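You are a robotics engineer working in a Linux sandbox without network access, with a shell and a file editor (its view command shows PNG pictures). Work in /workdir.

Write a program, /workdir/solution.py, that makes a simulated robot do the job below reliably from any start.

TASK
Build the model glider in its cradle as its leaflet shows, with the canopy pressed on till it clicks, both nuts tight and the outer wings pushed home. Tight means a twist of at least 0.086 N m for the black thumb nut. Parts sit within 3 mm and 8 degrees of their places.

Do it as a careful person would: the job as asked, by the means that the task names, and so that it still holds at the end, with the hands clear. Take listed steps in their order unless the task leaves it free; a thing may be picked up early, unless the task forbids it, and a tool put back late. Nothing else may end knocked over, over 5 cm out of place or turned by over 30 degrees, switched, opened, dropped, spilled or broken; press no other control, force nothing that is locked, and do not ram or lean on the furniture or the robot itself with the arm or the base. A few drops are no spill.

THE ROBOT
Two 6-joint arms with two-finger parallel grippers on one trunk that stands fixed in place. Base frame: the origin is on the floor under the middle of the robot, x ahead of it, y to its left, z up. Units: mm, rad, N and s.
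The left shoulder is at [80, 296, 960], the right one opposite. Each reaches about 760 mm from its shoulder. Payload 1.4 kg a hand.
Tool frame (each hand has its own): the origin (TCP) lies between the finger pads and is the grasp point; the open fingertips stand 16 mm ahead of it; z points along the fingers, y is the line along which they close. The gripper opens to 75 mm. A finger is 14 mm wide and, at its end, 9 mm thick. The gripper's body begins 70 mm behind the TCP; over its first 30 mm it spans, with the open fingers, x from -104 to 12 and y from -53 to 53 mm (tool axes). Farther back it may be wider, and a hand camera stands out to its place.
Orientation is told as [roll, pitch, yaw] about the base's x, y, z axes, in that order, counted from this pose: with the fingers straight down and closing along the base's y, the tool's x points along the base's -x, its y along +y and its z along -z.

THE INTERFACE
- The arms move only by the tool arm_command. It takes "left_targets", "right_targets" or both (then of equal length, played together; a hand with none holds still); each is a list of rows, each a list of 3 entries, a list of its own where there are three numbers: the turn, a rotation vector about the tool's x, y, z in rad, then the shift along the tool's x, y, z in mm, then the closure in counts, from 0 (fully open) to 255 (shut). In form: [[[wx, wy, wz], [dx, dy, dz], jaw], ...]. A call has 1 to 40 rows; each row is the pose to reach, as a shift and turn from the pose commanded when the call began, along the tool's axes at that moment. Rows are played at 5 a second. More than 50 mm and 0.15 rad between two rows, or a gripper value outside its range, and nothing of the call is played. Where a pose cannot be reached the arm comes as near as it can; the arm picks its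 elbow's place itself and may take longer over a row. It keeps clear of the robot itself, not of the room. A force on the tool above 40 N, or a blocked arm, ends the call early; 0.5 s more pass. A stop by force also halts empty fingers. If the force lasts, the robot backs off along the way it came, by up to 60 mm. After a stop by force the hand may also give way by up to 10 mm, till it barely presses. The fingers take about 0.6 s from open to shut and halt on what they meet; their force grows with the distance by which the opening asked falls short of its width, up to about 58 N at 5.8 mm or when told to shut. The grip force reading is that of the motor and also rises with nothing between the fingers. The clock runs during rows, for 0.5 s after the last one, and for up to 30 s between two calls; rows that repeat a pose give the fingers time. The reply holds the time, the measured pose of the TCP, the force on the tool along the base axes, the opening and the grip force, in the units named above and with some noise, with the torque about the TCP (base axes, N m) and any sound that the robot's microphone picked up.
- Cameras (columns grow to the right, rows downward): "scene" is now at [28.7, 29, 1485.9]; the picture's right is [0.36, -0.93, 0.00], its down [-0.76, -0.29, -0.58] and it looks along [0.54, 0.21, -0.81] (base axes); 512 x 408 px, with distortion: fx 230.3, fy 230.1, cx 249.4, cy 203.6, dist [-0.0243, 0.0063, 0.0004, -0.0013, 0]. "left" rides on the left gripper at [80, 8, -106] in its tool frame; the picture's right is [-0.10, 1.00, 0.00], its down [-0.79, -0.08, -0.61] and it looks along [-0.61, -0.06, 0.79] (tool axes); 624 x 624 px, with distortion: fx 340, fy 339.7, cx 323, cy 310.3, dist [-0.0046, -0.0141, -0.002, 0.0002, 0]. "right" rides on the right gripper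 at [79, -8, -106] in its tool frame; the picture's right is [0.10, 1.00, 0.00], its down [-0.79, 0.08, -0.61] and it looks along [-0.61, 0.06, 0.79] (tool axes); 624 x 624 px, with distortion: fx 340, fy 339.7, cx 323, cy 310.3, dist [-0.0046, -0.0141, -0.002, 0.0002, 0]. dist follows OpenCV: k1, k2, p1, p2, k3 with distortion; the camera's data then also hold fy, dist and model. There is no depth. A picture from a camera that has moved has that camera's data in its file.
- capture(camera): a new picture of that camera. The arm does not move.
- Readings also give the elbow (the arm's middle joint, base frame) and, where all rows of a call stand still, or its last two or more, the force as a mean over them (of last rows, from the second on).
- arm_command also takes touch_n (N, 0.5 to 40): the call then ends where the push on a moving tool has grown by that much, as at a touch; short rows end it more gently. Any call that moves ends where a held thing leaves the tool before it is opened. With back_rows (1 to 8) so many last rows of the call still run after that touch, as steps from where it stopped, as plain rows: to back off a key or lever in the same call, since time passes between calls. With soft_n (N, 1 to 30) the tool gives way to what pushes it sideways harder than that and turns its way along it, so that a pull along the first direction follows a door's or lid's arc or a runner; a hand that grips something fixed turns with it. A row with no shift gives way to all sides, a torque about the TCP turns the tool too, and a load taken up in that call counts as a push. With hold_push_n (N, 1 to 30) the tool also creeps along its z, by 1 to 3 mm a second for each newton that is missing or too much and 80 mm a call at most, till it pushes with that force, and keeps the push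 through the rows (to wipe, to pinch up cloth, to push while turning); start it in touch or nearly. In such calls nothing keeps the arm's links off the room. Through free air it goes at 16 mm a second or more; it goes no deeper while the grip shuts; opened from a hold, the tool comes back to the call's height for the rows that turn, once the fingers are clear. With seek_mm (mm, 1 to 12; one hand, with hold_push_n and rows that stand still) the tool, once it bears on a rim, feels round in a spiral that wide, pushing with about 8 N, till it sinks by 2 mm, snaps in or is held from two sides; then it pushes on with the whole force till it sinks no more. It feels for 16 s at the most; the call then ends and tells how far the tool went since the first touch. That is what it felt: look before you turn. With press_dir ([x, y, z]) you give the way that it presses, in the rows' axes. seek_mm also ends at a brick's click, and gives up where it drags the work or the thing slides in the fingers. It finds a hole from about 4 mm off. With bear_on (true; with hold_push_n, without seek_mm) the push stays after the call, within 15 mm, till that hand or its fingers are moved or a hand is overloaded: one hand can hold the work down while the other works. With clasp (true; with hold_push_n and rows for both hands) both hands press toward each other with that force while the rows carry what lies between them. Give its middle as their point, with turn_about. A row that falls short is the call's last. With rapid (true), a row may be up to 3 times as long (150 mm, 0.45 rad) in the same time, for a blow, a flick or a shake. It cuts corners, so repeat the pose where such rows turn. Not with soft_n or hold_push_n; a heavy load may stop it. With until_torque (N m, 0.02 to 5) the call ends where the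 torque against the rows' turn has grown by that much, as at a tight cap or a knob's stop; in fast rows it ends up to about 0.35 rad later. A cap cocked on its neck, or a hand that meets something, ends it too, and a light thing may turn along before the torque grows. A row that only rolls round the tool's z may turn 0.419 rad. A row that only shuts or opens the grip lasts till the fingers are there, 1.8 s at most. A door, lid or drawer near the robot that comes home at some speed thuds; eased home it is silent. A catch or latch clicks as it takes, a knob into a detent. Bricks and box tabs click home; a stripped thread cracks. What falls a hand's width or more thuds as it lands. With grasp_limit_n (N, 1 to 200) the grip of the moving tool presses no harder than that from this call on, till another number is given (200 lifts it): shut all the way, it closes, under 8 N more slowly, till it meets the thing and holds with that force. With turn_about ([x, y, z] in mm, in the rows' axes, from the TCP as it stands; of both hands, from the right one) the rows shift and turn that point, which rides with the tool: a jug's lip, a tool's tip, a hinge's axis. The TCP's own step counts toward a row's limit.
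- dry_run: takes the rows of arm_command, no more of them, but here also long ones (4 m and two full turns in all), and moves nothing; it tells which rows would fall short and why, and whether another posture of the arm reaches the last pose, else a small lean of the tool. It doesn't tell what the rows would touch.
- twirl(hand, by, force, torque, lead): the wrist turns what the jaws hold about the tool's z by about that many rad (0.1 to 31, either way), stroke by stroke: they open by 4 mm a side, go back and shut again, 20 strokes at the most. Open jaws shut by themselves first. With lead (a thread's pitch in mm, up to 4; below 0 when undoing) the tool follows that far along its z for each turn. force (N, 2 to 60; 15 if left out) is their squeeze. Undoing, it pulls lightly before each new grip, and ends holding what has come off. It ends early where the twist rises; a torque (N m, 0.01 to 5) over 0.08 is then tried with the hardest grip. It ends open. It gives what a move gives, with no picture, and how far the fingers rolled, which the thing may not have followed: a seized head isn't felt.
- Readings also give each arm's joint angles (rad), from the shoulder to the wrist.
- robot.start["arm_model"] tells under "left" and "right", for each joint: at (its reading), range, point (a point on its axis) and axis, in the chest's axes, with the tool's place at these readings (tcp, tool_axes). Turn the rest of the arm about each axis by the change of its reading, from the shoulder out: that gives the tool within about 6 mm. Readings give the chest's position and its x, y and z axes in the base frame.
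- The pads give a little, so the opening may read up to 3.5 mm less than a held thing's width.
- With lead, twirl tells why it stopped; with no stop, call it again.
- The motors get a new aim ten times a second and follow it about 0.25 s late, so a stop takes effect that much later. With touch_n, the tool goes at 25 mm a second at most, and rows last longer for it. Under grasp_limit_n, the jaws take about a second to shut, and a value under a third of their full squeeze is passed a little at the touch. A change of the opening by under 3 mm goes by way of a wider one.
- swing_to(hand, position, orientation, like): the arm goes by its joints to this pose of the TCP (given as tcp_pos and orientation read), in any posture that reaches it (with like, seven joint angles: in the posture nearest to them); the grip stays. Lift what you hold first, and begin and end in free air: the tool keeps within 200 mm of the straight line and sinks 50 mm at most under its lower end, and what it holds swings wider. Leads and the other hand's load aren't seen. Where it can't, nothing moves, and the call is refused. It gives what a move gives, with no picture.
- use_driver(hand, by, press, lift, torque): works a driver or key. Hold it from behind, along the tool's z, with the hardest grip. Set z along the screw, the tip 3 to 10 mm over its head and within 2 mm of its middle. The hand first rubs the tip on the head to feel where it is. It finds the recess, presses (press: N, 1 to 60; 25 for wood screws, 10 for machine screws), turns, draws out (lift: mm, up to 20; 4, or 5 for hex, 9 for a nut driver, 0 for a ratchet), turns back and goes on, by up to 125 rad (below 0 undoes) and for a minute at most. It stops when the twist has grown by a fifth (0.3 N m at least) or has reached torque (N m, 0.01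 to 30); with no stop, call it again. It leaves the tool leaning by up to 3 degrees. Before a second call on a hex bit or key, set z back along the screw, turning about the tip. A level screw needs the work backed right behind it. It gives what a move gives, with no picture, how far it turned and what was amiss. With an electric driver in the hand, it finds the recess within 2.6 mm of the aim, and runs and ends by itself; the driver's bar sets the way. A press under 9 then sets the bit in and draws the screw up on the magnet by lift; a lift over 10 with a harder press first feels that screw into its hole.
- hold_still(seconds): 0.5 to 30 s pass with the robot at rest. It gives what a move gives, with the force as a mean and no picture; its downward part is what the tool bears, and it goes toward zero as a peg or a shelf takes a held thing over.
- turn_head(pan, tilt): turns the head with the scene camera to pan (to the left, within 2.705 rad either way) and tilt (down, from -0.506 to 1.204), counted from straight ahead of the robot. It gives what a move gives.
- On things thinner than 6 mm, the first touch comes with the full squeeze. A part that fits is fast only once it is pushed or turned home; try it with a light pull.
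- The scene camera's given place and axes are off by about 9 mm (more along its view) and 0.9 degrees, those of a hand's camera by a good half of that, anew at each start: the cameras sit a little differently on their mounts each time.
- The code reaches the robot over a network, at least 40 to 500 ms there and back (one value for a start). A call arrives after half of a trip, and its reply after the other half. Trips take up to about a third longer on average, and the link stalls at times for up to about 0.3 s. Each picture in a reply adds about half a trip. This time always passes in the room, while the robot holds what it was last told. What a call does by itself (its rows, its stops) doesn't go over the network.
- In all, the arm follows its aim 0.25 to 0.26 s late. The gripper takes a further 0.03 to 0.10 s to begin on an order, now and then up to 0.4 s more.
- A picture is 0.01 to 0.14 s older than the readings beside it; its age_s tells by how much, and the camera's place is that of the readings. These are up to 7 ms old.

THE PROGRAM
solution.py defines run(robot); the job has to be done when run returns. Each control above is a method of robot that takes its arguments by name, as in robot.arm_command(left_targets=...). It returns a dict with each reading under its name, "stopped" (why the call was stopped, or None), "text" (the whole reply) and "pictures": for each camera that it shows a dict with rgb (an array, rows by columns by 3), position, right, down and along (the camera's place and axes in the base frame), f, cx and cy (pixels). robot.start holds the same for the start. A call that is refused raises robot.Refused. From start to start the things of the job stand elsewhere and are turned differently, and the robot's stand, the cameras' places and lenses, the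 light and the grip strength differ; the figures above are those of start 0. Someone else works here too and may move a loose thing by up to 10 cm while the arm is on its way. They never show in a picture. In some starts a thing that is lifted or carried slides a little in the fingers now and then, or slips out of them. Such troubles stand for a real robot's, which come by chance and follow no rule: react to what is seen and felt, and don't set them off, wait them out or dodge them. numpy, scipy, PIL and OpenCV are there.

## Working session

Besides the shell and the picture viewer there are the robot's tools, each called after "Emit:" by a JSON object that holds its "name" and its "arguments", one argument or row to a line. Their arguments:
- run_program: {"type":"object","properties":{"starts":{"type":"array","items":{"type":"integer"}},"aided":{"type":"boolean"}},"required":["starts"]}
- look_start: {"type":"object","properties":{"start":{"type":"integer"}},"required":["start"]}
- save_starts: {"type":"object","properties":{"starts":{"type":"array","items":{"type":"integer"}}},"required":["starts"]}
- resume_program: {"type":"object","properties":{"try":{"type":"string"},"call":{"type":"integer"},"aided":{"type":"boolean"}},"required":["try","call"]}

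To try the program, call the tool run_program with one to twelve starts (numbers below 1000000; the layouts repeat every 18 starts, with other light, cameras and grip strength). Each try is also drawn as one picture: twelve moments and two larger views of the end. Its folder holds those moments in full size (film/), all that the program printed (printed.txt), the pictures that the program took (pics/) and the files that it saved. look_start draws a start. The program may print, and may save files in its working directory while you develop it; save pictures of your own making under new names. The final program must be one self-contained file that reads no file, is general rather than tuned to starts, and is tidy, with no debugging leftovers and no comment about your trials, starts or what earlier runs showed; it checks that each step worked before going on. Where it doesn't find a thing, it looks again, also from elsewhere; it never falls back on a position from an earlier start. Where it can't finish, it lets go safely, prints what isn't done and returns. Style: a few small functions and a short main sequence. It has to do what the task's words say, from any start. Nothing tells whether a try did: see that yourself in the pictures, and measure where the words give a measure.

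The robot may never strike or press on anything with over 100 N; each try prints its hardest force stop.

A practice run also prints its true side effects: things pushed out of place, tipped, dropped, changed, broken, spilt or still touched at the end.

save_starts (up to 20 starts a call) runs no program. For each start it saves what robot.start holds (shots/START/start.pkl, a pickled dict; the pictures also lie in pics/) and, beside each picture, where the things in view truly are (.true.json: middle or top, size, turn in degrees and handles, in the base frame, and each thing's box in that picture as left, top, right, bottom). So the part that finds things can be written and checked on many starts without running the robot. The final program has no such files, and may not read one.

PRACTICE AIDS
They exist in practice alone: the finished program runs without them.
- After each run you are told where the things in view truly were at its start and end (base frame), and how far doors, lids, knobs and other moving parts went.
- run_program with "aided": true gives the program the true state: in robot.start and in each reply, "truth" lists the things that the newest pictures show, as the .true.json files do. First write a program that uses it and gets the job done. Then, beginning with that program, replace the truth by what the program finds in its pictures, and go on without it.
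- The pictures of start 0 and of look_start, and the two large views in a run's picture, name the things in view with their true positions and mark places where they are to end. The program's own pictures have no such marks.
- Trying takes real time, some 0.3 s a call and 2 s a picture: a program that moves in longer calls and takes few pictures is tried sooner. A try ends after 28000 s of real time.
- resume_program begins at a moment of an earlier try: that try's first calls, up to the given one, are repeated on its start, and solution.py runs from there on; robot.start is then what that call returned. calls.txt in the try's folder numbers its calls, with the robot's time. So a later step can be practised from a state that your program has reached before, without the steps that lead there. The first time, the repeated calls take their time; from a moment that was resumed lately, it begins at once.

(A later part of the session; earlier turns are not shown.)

View /tmp/m1.png

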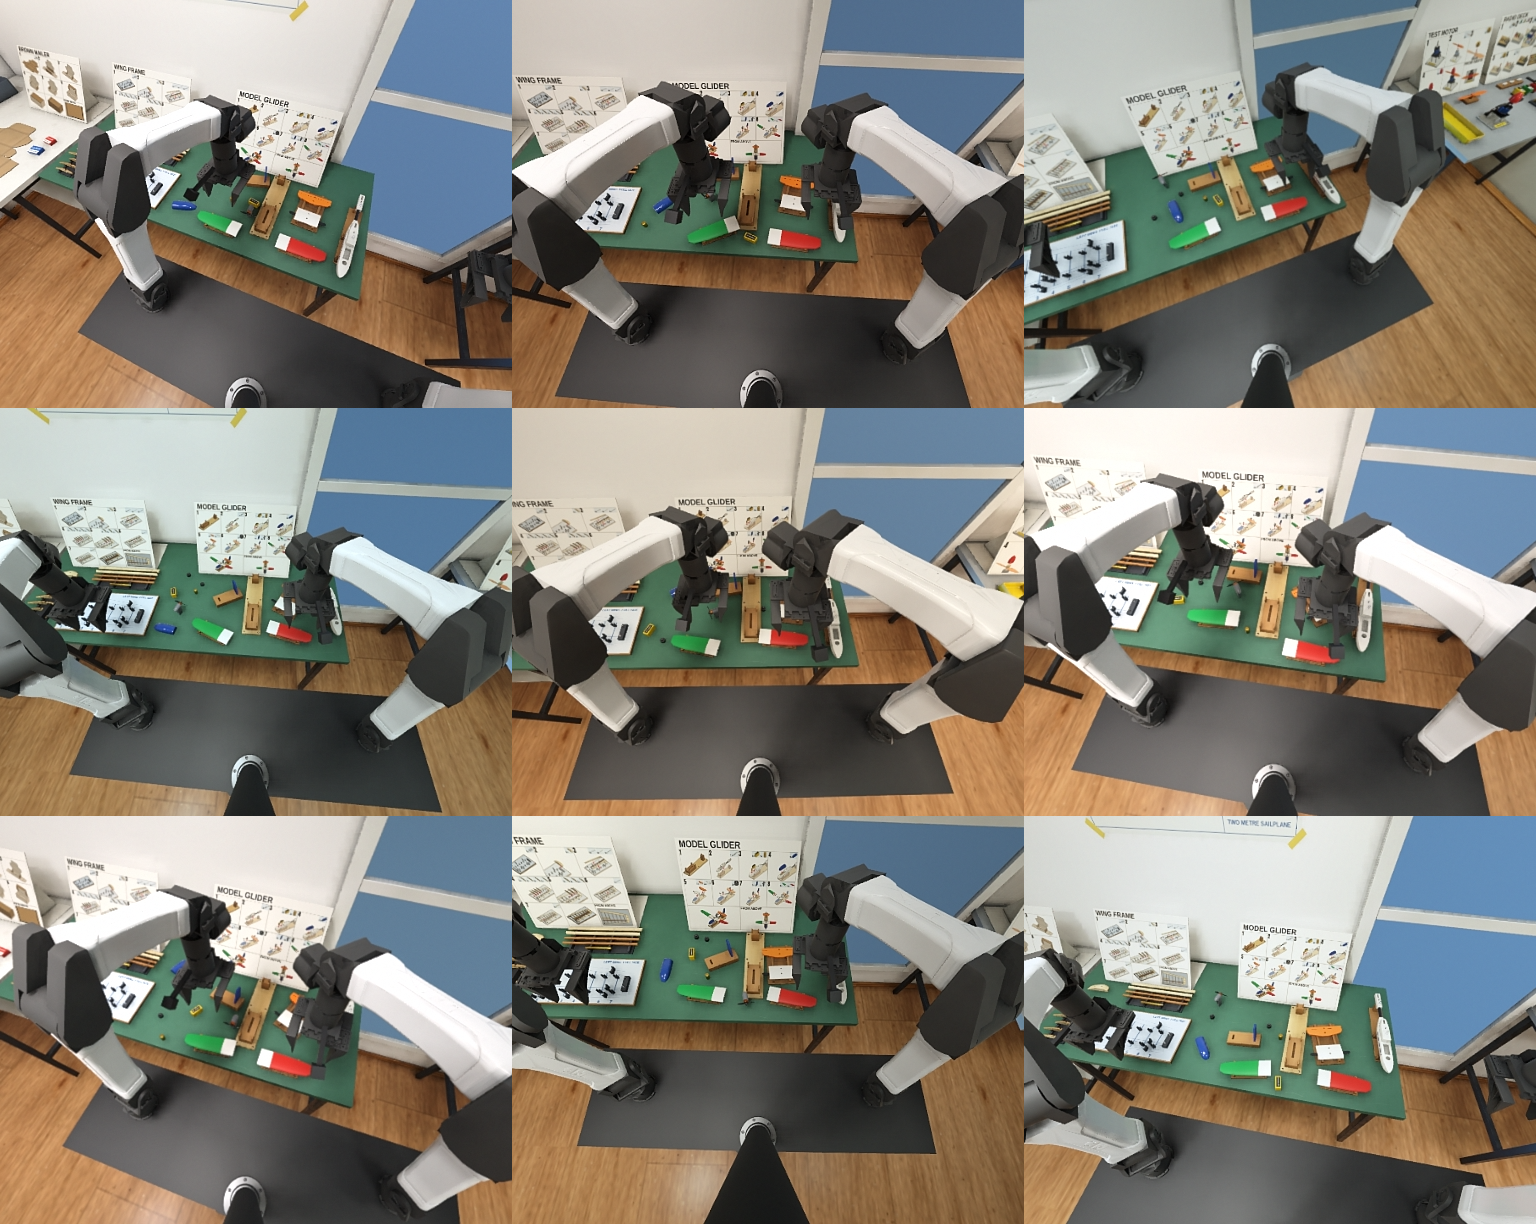

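```bash
mkdir -p /workdir/dev; cd /workdir; cat > dev/base0.py <<'EOF'
import numpy as np, pickle, time
from scipy.spatial.transform import Rotation as Rot
R0=np.diag([-1.,1,-1])
def ori2R(o): return Rot.from_euler('xyz',o).as_matrix()@R0
def R2ori(R): return Rot.from_matrix(R@R0).as_euler('xyz')
class Bot:
    def __init__(s,robot):
        s.r=robot; s.last=robot.start; s.jaw={'left':0,'right':0}; s.log=[]
    def note(s,name,kw,rep):
        s.last={**s.last,**rep}
        s.log.append((name,kw,{k:v for k,v in rep.items() if k!='pictures'},{c:{k:v for k,v in p.items() if k!='rgb'} for c,p in rep.get('pictures',{}).items()}))
        return rep
    def call(s,name,**kw): return s.note(name,kw,getattr(s.r,name)(**kw))
    def pose(s,h): return np.array(s.last[h+'_tcp_pos']),ori2R(s.last[h+'_orientation'])
    def rows(s,h,p,R,step=40,astep=0.13,jaw=None):
        p0,Rc=s.pose(h)
        d=Rc.T@(np.array(p)-p0); w=Rot.from_matrix(Rc.T@R).as_rotvec()
        n=int(max(1,np.ceil(np.linalg.norm(d)/step),np.ceil(np.linalg.norm(w)/astep)))
        if jaw is not None: s.jaw[h]=jaw
        return [[(w*k/n).tolist(),(d*k/n).tolist(),s.jaw[h]] for k in range(1,n+1)]
    def go(s,h,p,o,**kw):
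        R=ori2R(o) if np.ndim(o)==1 else o
        st={k:kw.pop(k) for k in ('step','astep','jaw') if k in kw}
        rep=s.call('arm_command',**{h+'_targets':s.rows(h,p,R,**st)},**kw)
        print(h,'want',np.round(p,1),np.round(R2ori(R),3),'got',rep[h+'_tcp_pos'],rep[h+'_orientation'],'F',rep[h+'_wrist_force'],rep['stopped'],list(rep.get('pictures',{})))
        return rep
    def save(s): pickle.dump(s.log,open('log.pkl','wb'))
EOF
cat dev/base0.py > solution.py; cat >> solution.py <<'EOF'
def run(robot):
    b=Bot(robot)
    print([a for a in dir(robot) if not a.startswith('_')])
    print(robot.start.get('truth'))
    r=b.go('right',[450,-80,1000],[0,-0.7,0]); print(r['text']); print(r.keys())
    r=b.call('capture',camera='right'); print(r['text']); print(r.keys())
    for z in (1000,920):
      for y in (-80,0,80):
        b.go('right',[590,y,z],[0,-1.0,0])
        b.call('capture',camera='right')
    b.go('right',[400,-200,1000],[0,0,0])
    r=b.call('turn_head',pan=0.0,tilt=0.85); print(r['text'])
    b.call('capture',camera='scene')
    b.save()
EOF
```

```text
(no output)
```

Emit:
{"name": "run_program", "arguments": {
  "starts": [7],
  "aided": true
}}

```text
start 7: the program ran to its end; ended at 14 s after 17 calls; force stops 0; side effects: none; picture: runs/003_start7/film.png
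truly, at the start (base frame, mm): white fuselage middle [530.0, -273.0, 783.0], turned -88.0 degrees; brass nose weight middle [467.0, 200.0, 752.0], turned -144.0 degrees; yellow flight battery middle [565.0, 270.0, 752.0], turned -83.0 degrees; white wing centre middle [488.0, -71.0, 763.0], turned -86.0 degrees; orange tailplane middle [575.0, -64.0, 761.0], turned -86.0 degrees; grey motor pod middle [363.0, 54.0, 769.0], turned 100.0 degrees; blue fin middle [569.0, 123.0, 782.0], turned -64.0 degrees; red outer wing middle [383.0, -107.0, 763.0], turned -101.0 degrees; green outer wing middle [397.0, 214.0, 763.0], turned -97.0 degrees; blue canopy middle [492.0, 361.0, 751.0], turned -93.0 degrees; black thumb nut middle [644.0, 223.0, 745.0], turned -58.0 degrees; black thumb nut middle [654.0, 266.0, 745.0], turned -106.0 degrees; red wing's holder middle [386.0, -95.0, 749.0], turned -101.0 degrees; tailplane holder middle [533.0, -67.0, 749.0], turned -86.0 degrees; wing jig middle [439.0, 630.0, 763.0], turned -90.0 degrees; fuselage holder middle [537.0, -272.0, 756.0], turned -88.0 degrees
truly, at the end (base frame, mm): white fuselage middle [530.0, -273.0, 783.0], turned -88.0 degrees; brass nose weight middle [467.0, 200.0, 752.0], turned -144.0 degrees; yellow flight battery middle [565.0, 270.0, 752.0], turned -83.0 degrees; white wing centre middle [488.0, -71.0, 763.0], turned -86.0 degrees; orange tailplane middle [575.0, -64.0, 761.0], turned -86.0 degrees; grey motor pod middle [363.0, 54.0, 769.0], turned 100.0 degrees; blue fin middle [569.0, 123.0, 782.0], turned -64.0 degrees; red outer wing middle [383.0, -107.0, 763.0], turned -101.0 degrees; green outer wing middle [397.0, 214.0, 763.0], turned -97.0 degrees; blue canopy middle [492.0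, 361.0, 751.0], turned -93.0 degrees; black thumb nut middle [644.0, 223.0, 745.0], turned -58.0 degrees; black thumb nut middle [654.0, 266.0, 745.0], turned -106.0 degrees; red wing's holder middle [386.0, -95.0, 749.0], turned -101.0 degrees; fuselage holder middle [537.0, -272.0, 756.0], turned -88.0 degrees; tailplane holder middle [533.0, -67.0, 749.0], turned -86.0 degrees; wing jig middle [439.0, 630.0, 763.0], turned -90.0 degrees
009]
right_wrist_force: [-2.0, -1.8, -0.9]
right_ft_torque: [0.05, -0.01, -0.02]
right_width: 74.9
right_grasp_force: 0.0
right_joint angles: [0.606, 0.267, 0.0, 1.52, 0.752, 1.946, 0.494]
right_elbow: [133.3, -250.9, 1216.4]
right joints allow a turn about the tool's z of: [1.571, -2.618]
chest position: [-0.0, 0.0, 959.8]
chest axes: [[1.0, 0.0, 0.0], [0.0, 1.0, 0.0], [0.0, 0.0, 1.0]]
head pan, tilt: [0.012, 1.189]
dict_keys(['stopped', 'text', 'time', 'left_tcp_pos', 'left_orientation', 'left_wrist_force', 'left_ft_torque', 'left_width', 'left_grasp_force', 'left_joint angles', 'left_elbow', 'right_tcp_pos', 'right_orientation', 'right_wrist_force', 'right_ft_torque', 'right_width', 'right_grasp_force', 'right_joint angles', 'right_elbow', "right joints allow a turn about the tool's z of", 'chest position', 'chest axes', 'head pan, tilt', 'truth', 'pictures'])
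taken
dict_keys(['stopped', 'text', 'taken', 'truth', 'pictures'])
right want [ 590  -80 1000] [ 0. -1.  0.] got [588.3, -75.9, 994.5] [-0.011, -0.993, 0.018] F [-3.9, -2.0, -2.4] None []
right want [ 590    0 1000] [ 0. -1.  0.] got [593.6, -3.4, 1002.0] [0.012, -1.007, -0.005] F [-3.5, -2.8, -1.5] None []
right want [ 590   80 1000] [ 0. -1.  0.] got [590.5, 52.9, 995.7] [-0.024, -0.993, 0.019] F [0.9, 0.3, 0.1] None []
right want [590 -80 920] [ 0. -1.  0.] got [590.5, -75.9, 920.1] [0.007, -1.0, -0.012] F [3.5, 1.0, 0.6] None []
right want [590   0 920] [ 0. -1.  0.] got [589.9, -0.4, 921.5] [0.018, -1.009, -0.014] F [-3.6, -2.6, -1.7] None []
right want [590  80 920] [ 0. -1.  0.] got [589.3, 78.0, 924.3] [0.009, -1.002, -0.004] F [-4.3, -4.3, -1.7] None []
right want [ 400 -200 1000] [0. 0. 0.] got [401.5, -194.7, 994.5] [-0.012, -0.005, 0.002] F [-3.0, -0.5, -2.4] None []
time: 13.6
left_tcp_pos: [252.1, 476.4, 976.7]
left_orientation: [0.014, -0.002, 0.002]
left_wrist_force: [0.5, 0.8, 0.1]
left_ft_torque: [0.04, -0.01, 0.01]
left_width: 75.3
left_grasp_force: 0.0
left_joint angles: [-0.635, 0.077, 0.0, 1.759, 1.295, 1.581, -0.634]
left_elbow: [91.1, 323.0, 1221.6]
right_tcp_pos: [400.9, -196.1, 994.6]
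right_orientation: [-0.012, -0.001, -0.002]
right_wrist_force: [0.0, -0.1, -0.8]
right_ft_torque: [0.0, 0.01, -0.02]
right_width: 74.9
right_grasp_force: 0.1
right_joint angles: [0.269, 0.518, 0.0, 1.108, 1.515, 1.583, 0.271]
right_elbow: [207.5, -259.3, 1187.4]
chest position: [-0.0, 0.0, 959.8]
chest axes: [[1.0, 0.0, 0.0], [0.0, 1.0, 0.0], [0.0, 0.0, 1.0]]
head pan, tilt: [-0.002, 0.852]
```

```bash
cd /workdir; ls -R runs/003_start7; head -c 600 runs/003_start7/printed.txt; echo; cat runs/003_start7/calls.txt | cut -c1-200; python3 -c "
from PIL import Image
import glob
fs=sorted(glob.glob('runs/003_start7/pics/*right.png'))
print(fs)
im=Image.new('RGB',(624*3,624*2))
for i,f in enumerate(fs[-6:]):
    im.paste(Image.open(f).rotate(180),((i%3)*624,(i//3)*624))
im.save('/tmp/m1.png')
"
```

```text
runs/003_start7:
calls.txt
film
film.png
log.pkl
pics
printed.txt
solution.py

runs/003_start7/film:
00_0s.png
01_0s.png
02_6s.png
03_6s.png
04_6s.png
05_12s.png
06_12s.png
07_14s.png
08_14s.png
09_14s.png
10_14s.png
11_14s.png

runs/003_start7/pics:
000_left.json
000_left.png
000_right.json
000_right.png
000_scene.json
000_scene.png
002_right.json
002_right.png
004_right.json
004_right.png
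006_right.json
006_right.png
009_right.json
009_right.png
011_right.json
011_right.png
013_right.json
013_right.png
015_right.json
015_right.png
019_scene.json
019_scene.png
['Refused', 'start']
[{'name': 'white fuselage', 'centre': [530.0, -273.0, 783.0], 'size': [36.0, 349.0, 73.0], 'yaw': -88.0, 'tilt': 0, 'foot_top_z': [747.0, 820.0]}, {'name': 'brass nose weight', 'centre': [467.0, 200.0, 752.0], 'size': [14.0, 14.0, 24.0], 'yaw': -144.0, 'tilt': 0, 'foot_top_z': [740.0, 764.0]}, {'name': 'yellow flight battery', 'centre': [565.0, 270.0, 752.0], 'size': [18.0, 40.0, 24.0], 'yaw': -83.0, 'tilt': 0, 'foot_top_z': [740.0, 764.0]}, {'name': 'white wing centre', 'centre': [488.0, -71.0, 763.0], 'size': [141.0, 56.0, 10.0], 'yaw': -86.0, 'tilt': 0, 'foot_top_z': [7
1 1.8 s arm_command
2 1.9 s capture
3 3.3 s arm_command
4 3.4 s capture
5 4.4 s arm_command
6 4.5 s capture
7 5.7 s arm_command
8 5.7 s capture
9 7.3 s arm_command
10 7.3 s capture
11 8.3 s arm_command
12 8.4 s capture
13 9.6 s arm_command
14 9.7 s capture
15 12.3 s arm_command
16 13.6 s turn_head
17 13.7 s capture
['runs/003_start7/pics/000_right.png', 'runs/003_start7/pics/002_right.png', 'runs/003_start7/pics/004_right.png', 'runs/003_start7/pics/006_right.png', 'runs/003_start7/pics/009_right.png', 'runs/003_start7/pics/011_right.png', 'runs/003_start7/pics/013_right.png', 'runs/003_start7/pics/015_right.png']
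```

View /tmp/m1.png

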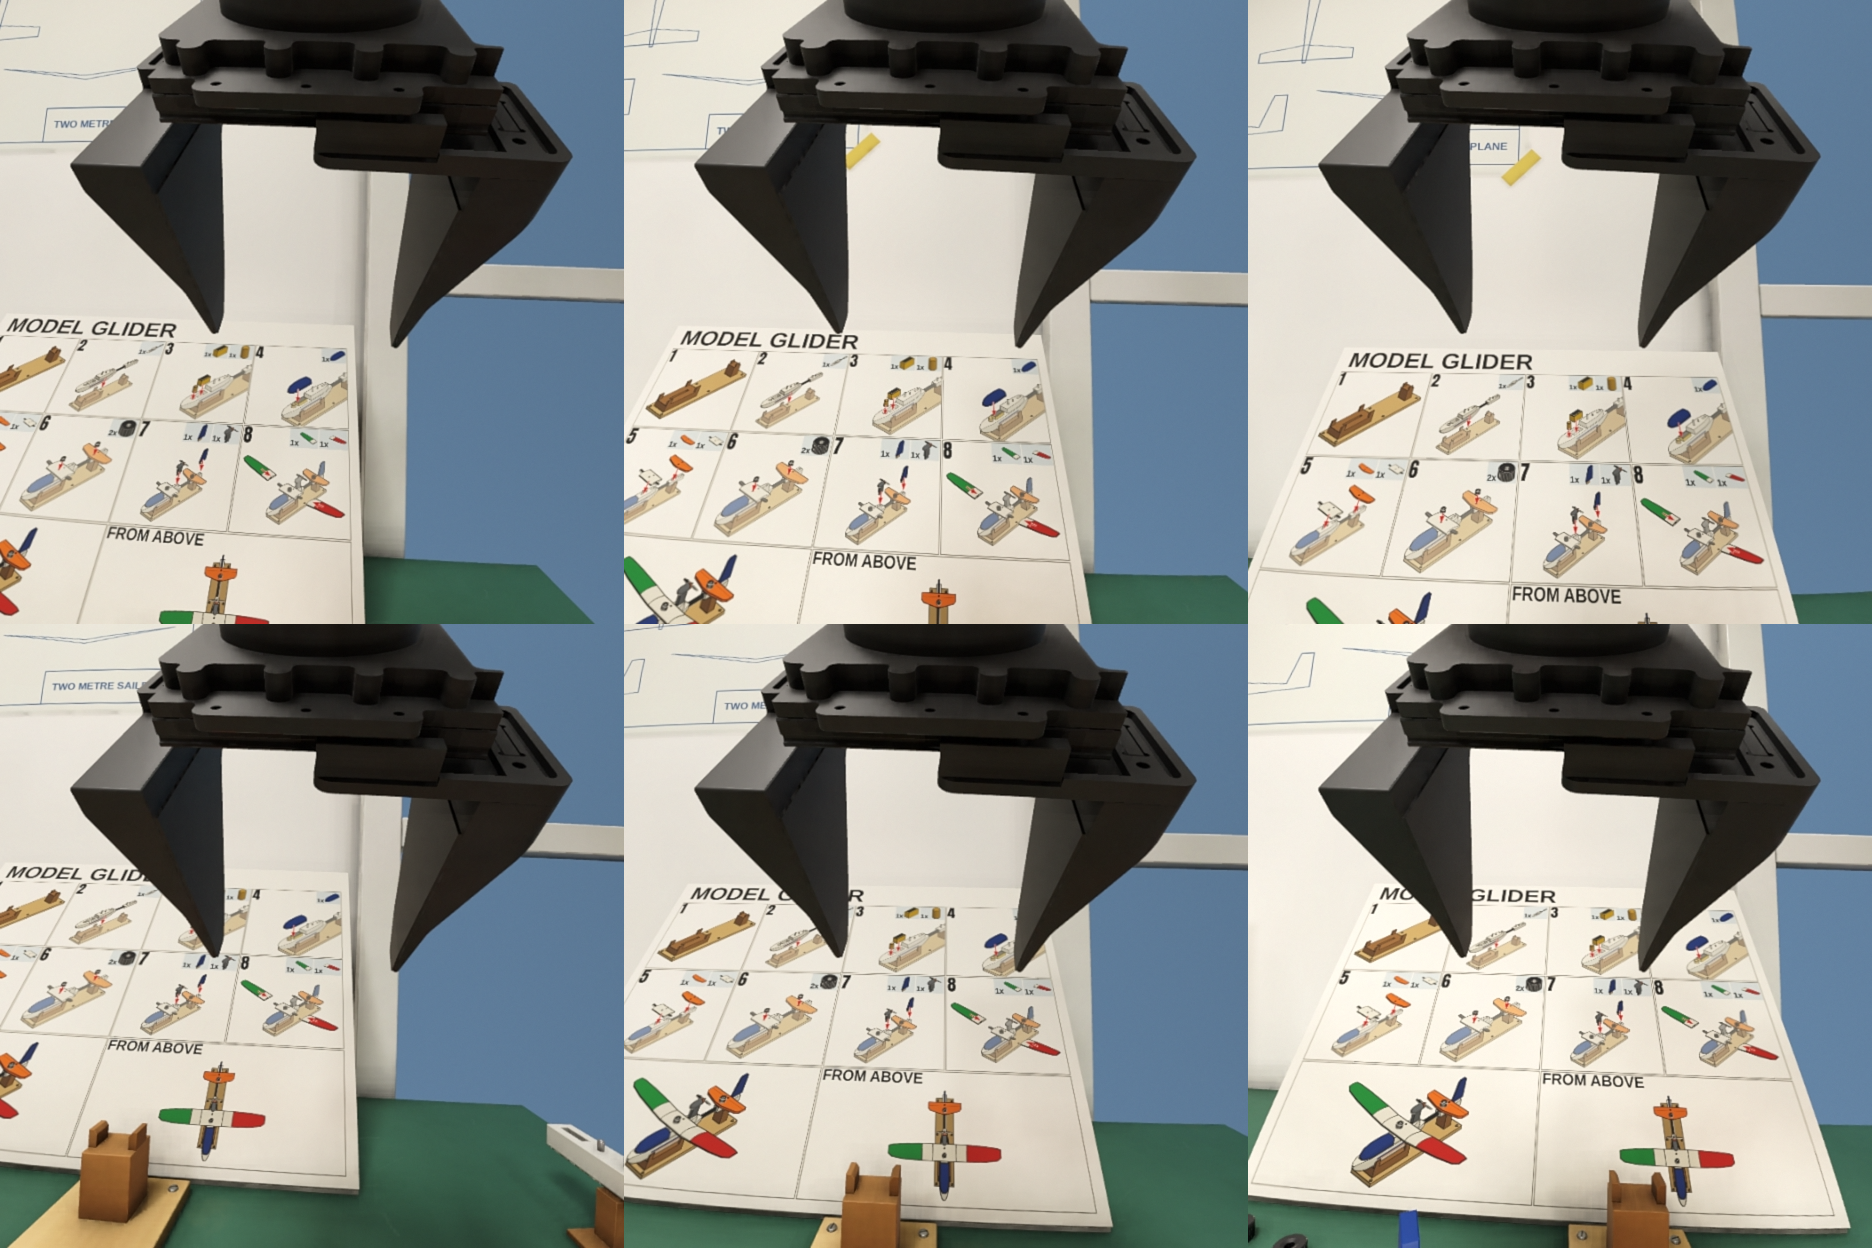

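```bash
cd /workdir; cat >> dev/base0.py <<'EOF'
CAM={'left':np.array([80,8,-106.]),'right':np.array([79,-8,-106.])}
def view(b,h,tgt,dist,o,tag='',ang=0.28):
    R=ori2R(o); d=np.array([-np.sin(ang),0,np.cos(ang)])
    p=np.array(tgt)-R@(CAM[h]+d*dist)
    b.go(h,p,o)
    b.call('capture',camera=h); print('   pic',tag)
EOF
cat dev/base0.py > solution.py; cat >> solution.py <<'EOF'
def run(robot):
    b=Bot(robot)
    b.go('right',[450,-80,1000],[0,-0.3,0])
    for y in (-30,130):
        view(b,'right',[800,y,860],200,[0,-0.55,0.2],'leaflet')
    view(b,'right',[730,0,780],200,[0,-0.45,0.2],'leaflet')
    b.go('right',[450,0,950],[0,0,0])
    for x in (450,520,620):
        view(b,'right',[x,20,770],190,[0,0.1,0],'cradle')
    b.go('right',[450,0,950],[0,0,0])
    view(b,'right',[500,20,770],260,[0,-0.3,1.3],'cradle side')
    view(b,'right',[488,-71,770],180,[0,0.1,0],'centre')
    view(b,'right',[560,-66,770],180,[0,0.1,0],'tail')
    view(b,'right',[383,-90,770],190,[0,0.1,0],'red')
    b.go('right',[450,-200,950],[0,0,0])
    for x in (420,520,640):
        view(b,'right',[x,-273,810],180,[0,0.1,0],'fus')
    b.go('right',[450,-250,980],[0,0,0])
    view(b,'right',[480,-273,790],260,[0,-0.5,1.3],'fus side')
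    view(b,'right',[600,-273,790],260,[0,-0.5,1.3],'fus side')
    b.go('right',[450,-250,980],[0,0,0])
    view(b,'right',[383,-40,763],220,[0,-0.5,-1.2],'red root')
    b.go('right',[350,-300,1000],[0,0,0])
    b.go('left',[400,250,1000],[0,0,0])
    view(b,'left',[467,200,760],170,[0,0.1,0],'weight')
    view(b,'left',[565,270,760],170,[0,0.1,0],'batt')
    view(b,'left',[644,240,750],170,[0,0.1,0],'nuts')
    view(b,'left',[492,361,760],170,[0,0.1,0],'canopy')
    b.go('left',[450,200,950],[0,0,0])
    view(b,'left',[569,140,780],220,[0,-0.4,-1.0],'fin')
    b.go('left',[400,150,950],[0,0,0])
    view(b,'left',[363,54,780],170,[0,0.1,0],'pod')
    view(b,'left',[363,54,770],200,[0,-0.6,-0.1],'pod')
    b.go('left',[400,150,950],[0,0,0])
    view(b,'left',[363,54,770],200,[0,-0.6,-1.4],'pod')
    b.save()
EOF
cat > dev/mont.py <<'EOF'
import sys,glob
from PIL import Image, ImageDraw
def mont(fs,out,cols=3,crop=None,scale=1,rot=True):
    ims=[]
    for f in fs:
        im=Image.open(f).convert('RGB')
        if rot and 'scene' not in f: im=im.rotate(180)
        if crop: im=im.crop(crop)
        if scale!=1: im=im.resize((int(im.width*scale),int(im.height*scale)),Image.LANCZOS)
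        ImageDraw.Draw(im).text((3,3),f.split('/')[-1],fill=(255,0,255))
        ims.append(im)
    w,h=ims[0].size; rows=(len(ims)+cols-1)//cols
    M=Image.new('RGB',(w*cols,h*rows))
    for i,im in enumerate(ims): M.paste(im,((i%cols)*w,(i//cols)*h))
    M.save(out)
EOF
```

```text
(no output)
```

Emit:
{"name": "run_program", "arguments": {
  "starts": [7]
}}

```text
start 7: the program ran to its end; ended at 58 s after 59 calls; force stops 0; side effects: none; picture: runs/004_start7/film.png
truly, at the start (base frame, mm): white fuselage middle [530.0, -273.0, 783.0], turned -88.0 degrees; brass nose weight middle [467.0, 200.0, 752.0], turned -144.0 degrees; yellow flight battery middle [565.0, 270.0, 752.0], turned -83.0 degrees; white wing centre middle [488.0, -71.0, 763.0], turned -86.0 degrees; orange tailplane middle [575.0, -64.0, 761.0], turned -86.0 degrees; grey motor pod middle [363.0, 54.0, 769.0], turned 100.0 degrees; blue fin middle [569.0, 123.0, 782.0], turned -64.0 degrees; red outer wing middle [383.0, -107.0, 763.0], turned -101.0 degrees; green outer wing middle [397.0, 214.0, 763.0], turned -97.0 degrees; blue canopy middle [492.0, 361.0, 751.0], turned -93.0 degrees; black thumb nut middle [644.0, 223.0, 745.0], turned -58.0 degrees; black thumb nut middle [654.0, 266.0, 745.0], turned -106.0 degrees; red wing's holder middle [386.0, -95.0, 749.0], turned -101.0 degrees; tailplane holder middle [533.0, -67.0, 749.0], turned -86.0 degrees; wing jig middle [439.0, 630.0, 763.0], turned -90.0 degrees; fuselage holder middle [537.0, -272.0, 756.0], turned -88.0 degrees
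truly, at the end (base frame, mm): white fuselage middle [530.0, -273.0, 783.0], turned -88.0 degrees; white wing centre middle [488.0, -71.0, 763.0], turned -86.0 degrees; orange tailplane middle [575.0, -64.0, 761.0], turned -86.0 degrees; grey motor pod middle [363.0, 54.0, 769.0], turned 100.0 degrees; blue fin middle [569.0, 123.0, 782.0], turned -64.0 degrees; red outer wing middle [383.0, -107.0, 763.0], turned -101.0 degrees; green outer wing middle [397.0, 214.0, 763.0], turned -97.0 degrees; blue canopy middle [492.0, 361.0, 751.0], turned -93.0 degrees; black thumb nut middle [644.0, 223.0, 745.0], turned -58.0 degrees; black thumb nut middle [654.0, 266.0, 745.0], turned -106.0 degrees; green wing's holder middle [396.0, 202.0, 749.0], turned -97.0 degrees; red wing's holder middle [386.0, -95.0, 749.0], turned -101.0 degrees; fin holder middle [543.0, 155.0, 750.0], turned -64.0 degrees; tailplane holder middle [533.0, -67.0, 749.0], turned -86.0 degrees; fuselage holder middle [537.0, -272.0, 756.0], turned -88.0 degrees; glider leaflet middle [784.0, 90.0, 873.0], turned -90.0 degrees
-0.003, 0.082, 0.004] F [-2.8, -0.7, -0.4] None []
   pic fus
right want [ 675.8 -265.   873.7] [0.  0.1 0. ] got [500.3, -265.4, 874.8] [-0.003, 0.084, 0.004] F [0.4, 0.5, 0.4] None []
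   pic fus
right want [ 450 -250  980] [0. 0. 0.] got [449.2, -252.5, 973.8] [0.003, -0.002, -0.007] F [-1.4, -0.1, 0.3] None []
right want [ 455.5 -331.3  919.7] [ 0.  -0.5  1.3] got [456.6, -329.2, 926.4] [-0.005, -0.495, 1.304] F [-1.3, 0.7, -0.5] None []
   pic fus side
right want [ 575.5 -331.3  919.7] [ 0.  -0.5  1.3] got [564.1, -332.7, 918.4] [-0.002, -0.496, 1.302] F [-4.1, 0.7, -0.9] None []
   pic fus side
right want [ 450 -250  980] [0. 0. 0.] got [455.4, -253.2, 971.8] [0.026, -0.011, 0.057] F [-4.9, -0.8, -2.2] None []
right want [377.9  -4.9 864.3] [ 0.  -0.5 -1.2] got [380.5, -9.5, 867.6] [-0.002, -0.492, -1.175] F [-1.7, -3.3, -0.4] None []
   pic red root
right want [ 350 -300 1000] [0. 0. 0.] got [346.8, -296.6, 999.3] [-0.012, -0.012, -0.005] F [-1.3, 1.0, -1.0] None []
left want [ 400  250 1000] [0. 0. 0.] got [397.6, 250.6, 996.6] [-0.005, -0.005, 0.002] F [1.6, 0.1, 0.8] None []
left want [505.6 192.  813.8] [0.  0.1 0. ] got [523.3, 191.3, 812.9] [-0.007, 0.033, 0.0] F [-3.2, 0.8, -1.1] None []
   pic weight
left want [603.6 262.  813.8] [0.  0.1 0. ] got [539.1, 186.6, 813.1] [-0.023, -0.035, -0.002] F [-3.9, 1.6, 0.6] None []
   pic batt
left want [682.6 232.  803.8] [0.  0.1 0. ] got [544.6, 186.4, 811.3] [-0.026, -0.054, 0.0] F [-3.4, 1.0, -0.8] None []
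   pic nuts
left want [530.6 353.  813.8] [0.  0.1 0. ] got [514.2, 289.9, 810.7] [0.016, 0.107, 0.003] F [2.6, -0.1, -0.8] None []
   pic canopy
left want [450 200 950] [0. 0. 0.] got [461.9, 226.4, 920.9] [0.003, 0.08, -0.005] F [2.3, -1.1, 0.9] None []
left want [549.6 155.3 884.6] [-0.  -0.4 -1. ] got [542.1, 155.4, 885.4] [-0.019, -0.38, -0.981] F [-3.3, 1.4, -0.6] None []
   pic fin
left want [400 150 950] [0. 0. 0.] got [402.2, 148.9, 946.2] [-0.004, -0.005, -0.012] F [0.0, 0.2, -0.5] None []
left want [401.6  46.  833.8] [0.  0.1 0. ] got [402.1, 49.1, 840.0] [0.0, 0.096, 0.005] F [-2.3, 2.4, -1.1] None []
   pic pod
left want [334.1  48.9 855.1] [ 0.  -0.6 -0.1] got [332.8, 44.4, 849.0] [0.004, -0.583, -0.099] F [1.4, -1.2, -0.2] None []
   pic pod
left want [400 150 950] [0. 0. 0.] got [394.9, 153.2, 953.5] [0.0, -0.016, 0.0] F [-2.5, 1.3, -0.7] None []
left want [350.3  80.5 855.1] [ 0.  -0.6 -1.4] got [353.5, 79.1, 853.9] [-0.009, -0.604, -1.388] F [1.3, -1.5, -0.1] None []
   pic pod
```

```bash
cd /workdir; cut -c1-150 runs/004_start7/printed.txt | head -36; python3 -c "
import sys,glob; sys.path.insert(0,'dev')
from mont import mont
fs=sorted(glob.glob('runs/004_start7/pics/*.png'))[3:]
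print(len(fs))
mont(fs[0:3],'/tmp/m1.png',cols=2,crop=(0,270,624,624),scale=1.6)
mont(fs[3:9],'/tmp/m2.png',cols=3,crop=(0,100,624,624))
mont(fs[9:16],'/tmp/m3.png',cols=3,crop=(0,100,624,624))
mont(fs[16:],'/tmp/m4.png',cols=3,crop=(0,200,624,624))
"
```

```text
right want [ 450  -80 1000] [ 0.  -0.3  0. ] got [448.7, -81.8, 999.6] [0.005, -0.3, -0.005] F [-3.3, -2.1, -2.1] None []
right want [774.1 -27.1 945.9] [ 0.   -0.55  0.2 ] got [495.2, -76.2, 988.8] [-0.002, -0.325, 0.03] F [1.1, 1.0, 0.3] None []
   pic leaflet
right want [774.1 132.9 945.9] [ 0.   -0.55  0.2 ] got [501.0, -72.5, 989.9] [0.007, -0.348, 0.028] F [-1.0, -0.5, -0.3] None []
   pic leaflet
right want [712.6   4.6 867.9] [ 0.   -0.45  0.2 ] got [502.8, -71.7, 986.6] [0.005, -0.347, 0.036] F [-0.6, 0.3, 0.1] None []
   pic leaflet
right want [450   0 950] [0. 0. 0.] got [503.1, -71.7, 985.6] [0.011, -0.344, 0.028] F [-2.9, -1.2, 0.2] None []
right want [484.   28.  843.6] [0.  0.1 0. ] got [498.1, -67.7, 969.1] [-0.006, -0.302, 0.031] F [2.1, 1.0, -0.2] None []
   pic cradle
right want [554.   28.  843.6] [0.  0.1 0. ] got [499.5, -65.7, 973.0] [0.009, -0.314, 0.028] F [-1.8, -0.9, 0.7] None []
   pic cradle
right want [654.   28.  843.6] [0.  0.1 0. ] got [501.9, -63.5, 970.7] [0.011, -0.319, 0.028] F [-2.1, -1.2, -1.0] None []
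   pic cradle
right want [450   0 950] [0. 0. 0.] got [498.1, -62.1, 965.1] [0.007, -0.295, 0.028] F [-0.4, -1.1, -1.1] None []
right want [482.7 -12.2 909.6] [-0.  -0.3  1.3] got [485.1, -11.4, 912.9] [0.0, -0.302, 1.29] F [-5.7, -3.3, -1.7] None []
   pic cradle side
right want [523.8 -63.  833.7] [0.  0.1 0. ] got [487.2, -15.5, 900.1] [0.038, -0.257, 1.114] F [1.5, 1.6, 0.0] None []
   pic centre
right want [595.8 -58.  833.7] [0.  0.1 0. ] got [489.6, -16.1, 899.4] [0.037, -0.26, 1.094] F [-1.2, -1.8, 0.7] None []
   pic tail
right want [417.  -82.  843.6] [0.  0.1 0. ] got [415.4, -84.0, 842.3] [-0.007, 0.11, 0.001] F [3.2, 1.5, 0.5] None []
   pic red
right want [ 450 -200  950] [0. 0. 0.] got [452.2, -199.8, 950.6] [0.002, 0.002, -0.009] F [4.3, 1.1, 1.2] None []
right want [ 455.8 -265.   873.7] [0.  0.1 0. ] got [456.5, -265.7, 880.1] [-0.003, 0.088, 0.002] F [3.6, 0.3, 0.2] None []
   pic fus
right want [ 555.8 -265.   873.7] [0.  0.1 0. ] got [499.3, -264.9, 877.8] [-0.003, 0.082, 0.004] F [-2.8, -0.7, -0.4] None []
   pic fus
right want [ 675.8 -265.   873.7] [0.  0.1 0. ] got [500.3, -265.4, 874.8] [-0.003, 0.084, 0.004] F [0.4, 0.5, 0.4] None []
   pic fus
right want [ 450 -250  980] [0. 0. 0.] got [449.2, -252.5, 973.8] [0.003, -0.002, -0.007] F [-1.4, -0.1, 0.3] None []
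right want [ 455.5 -331.3  919.7] [ 0.  -0.5  1.3] got [456.6, -329.2, 926.4] [-0.005, -0.495, 1.304] F [-1.3, 0.7, -0.5] None []
   pic fus side
right want [ 575.5 -331.3  919.7] [ 0.  -0.5  1.3] got [564.1, -332.7, 918.4] [-0.002, -0.496, 1.302] F [-4.1, 0.7, -0.9] None []
   pic fus side
right want [ 450 -250  980] [0. 0. 0.] got [455.4, -253.2, 971.8] [0.026, -0.011, 0.057] F [-4.9, -0.8, -2.2] None []
24
```

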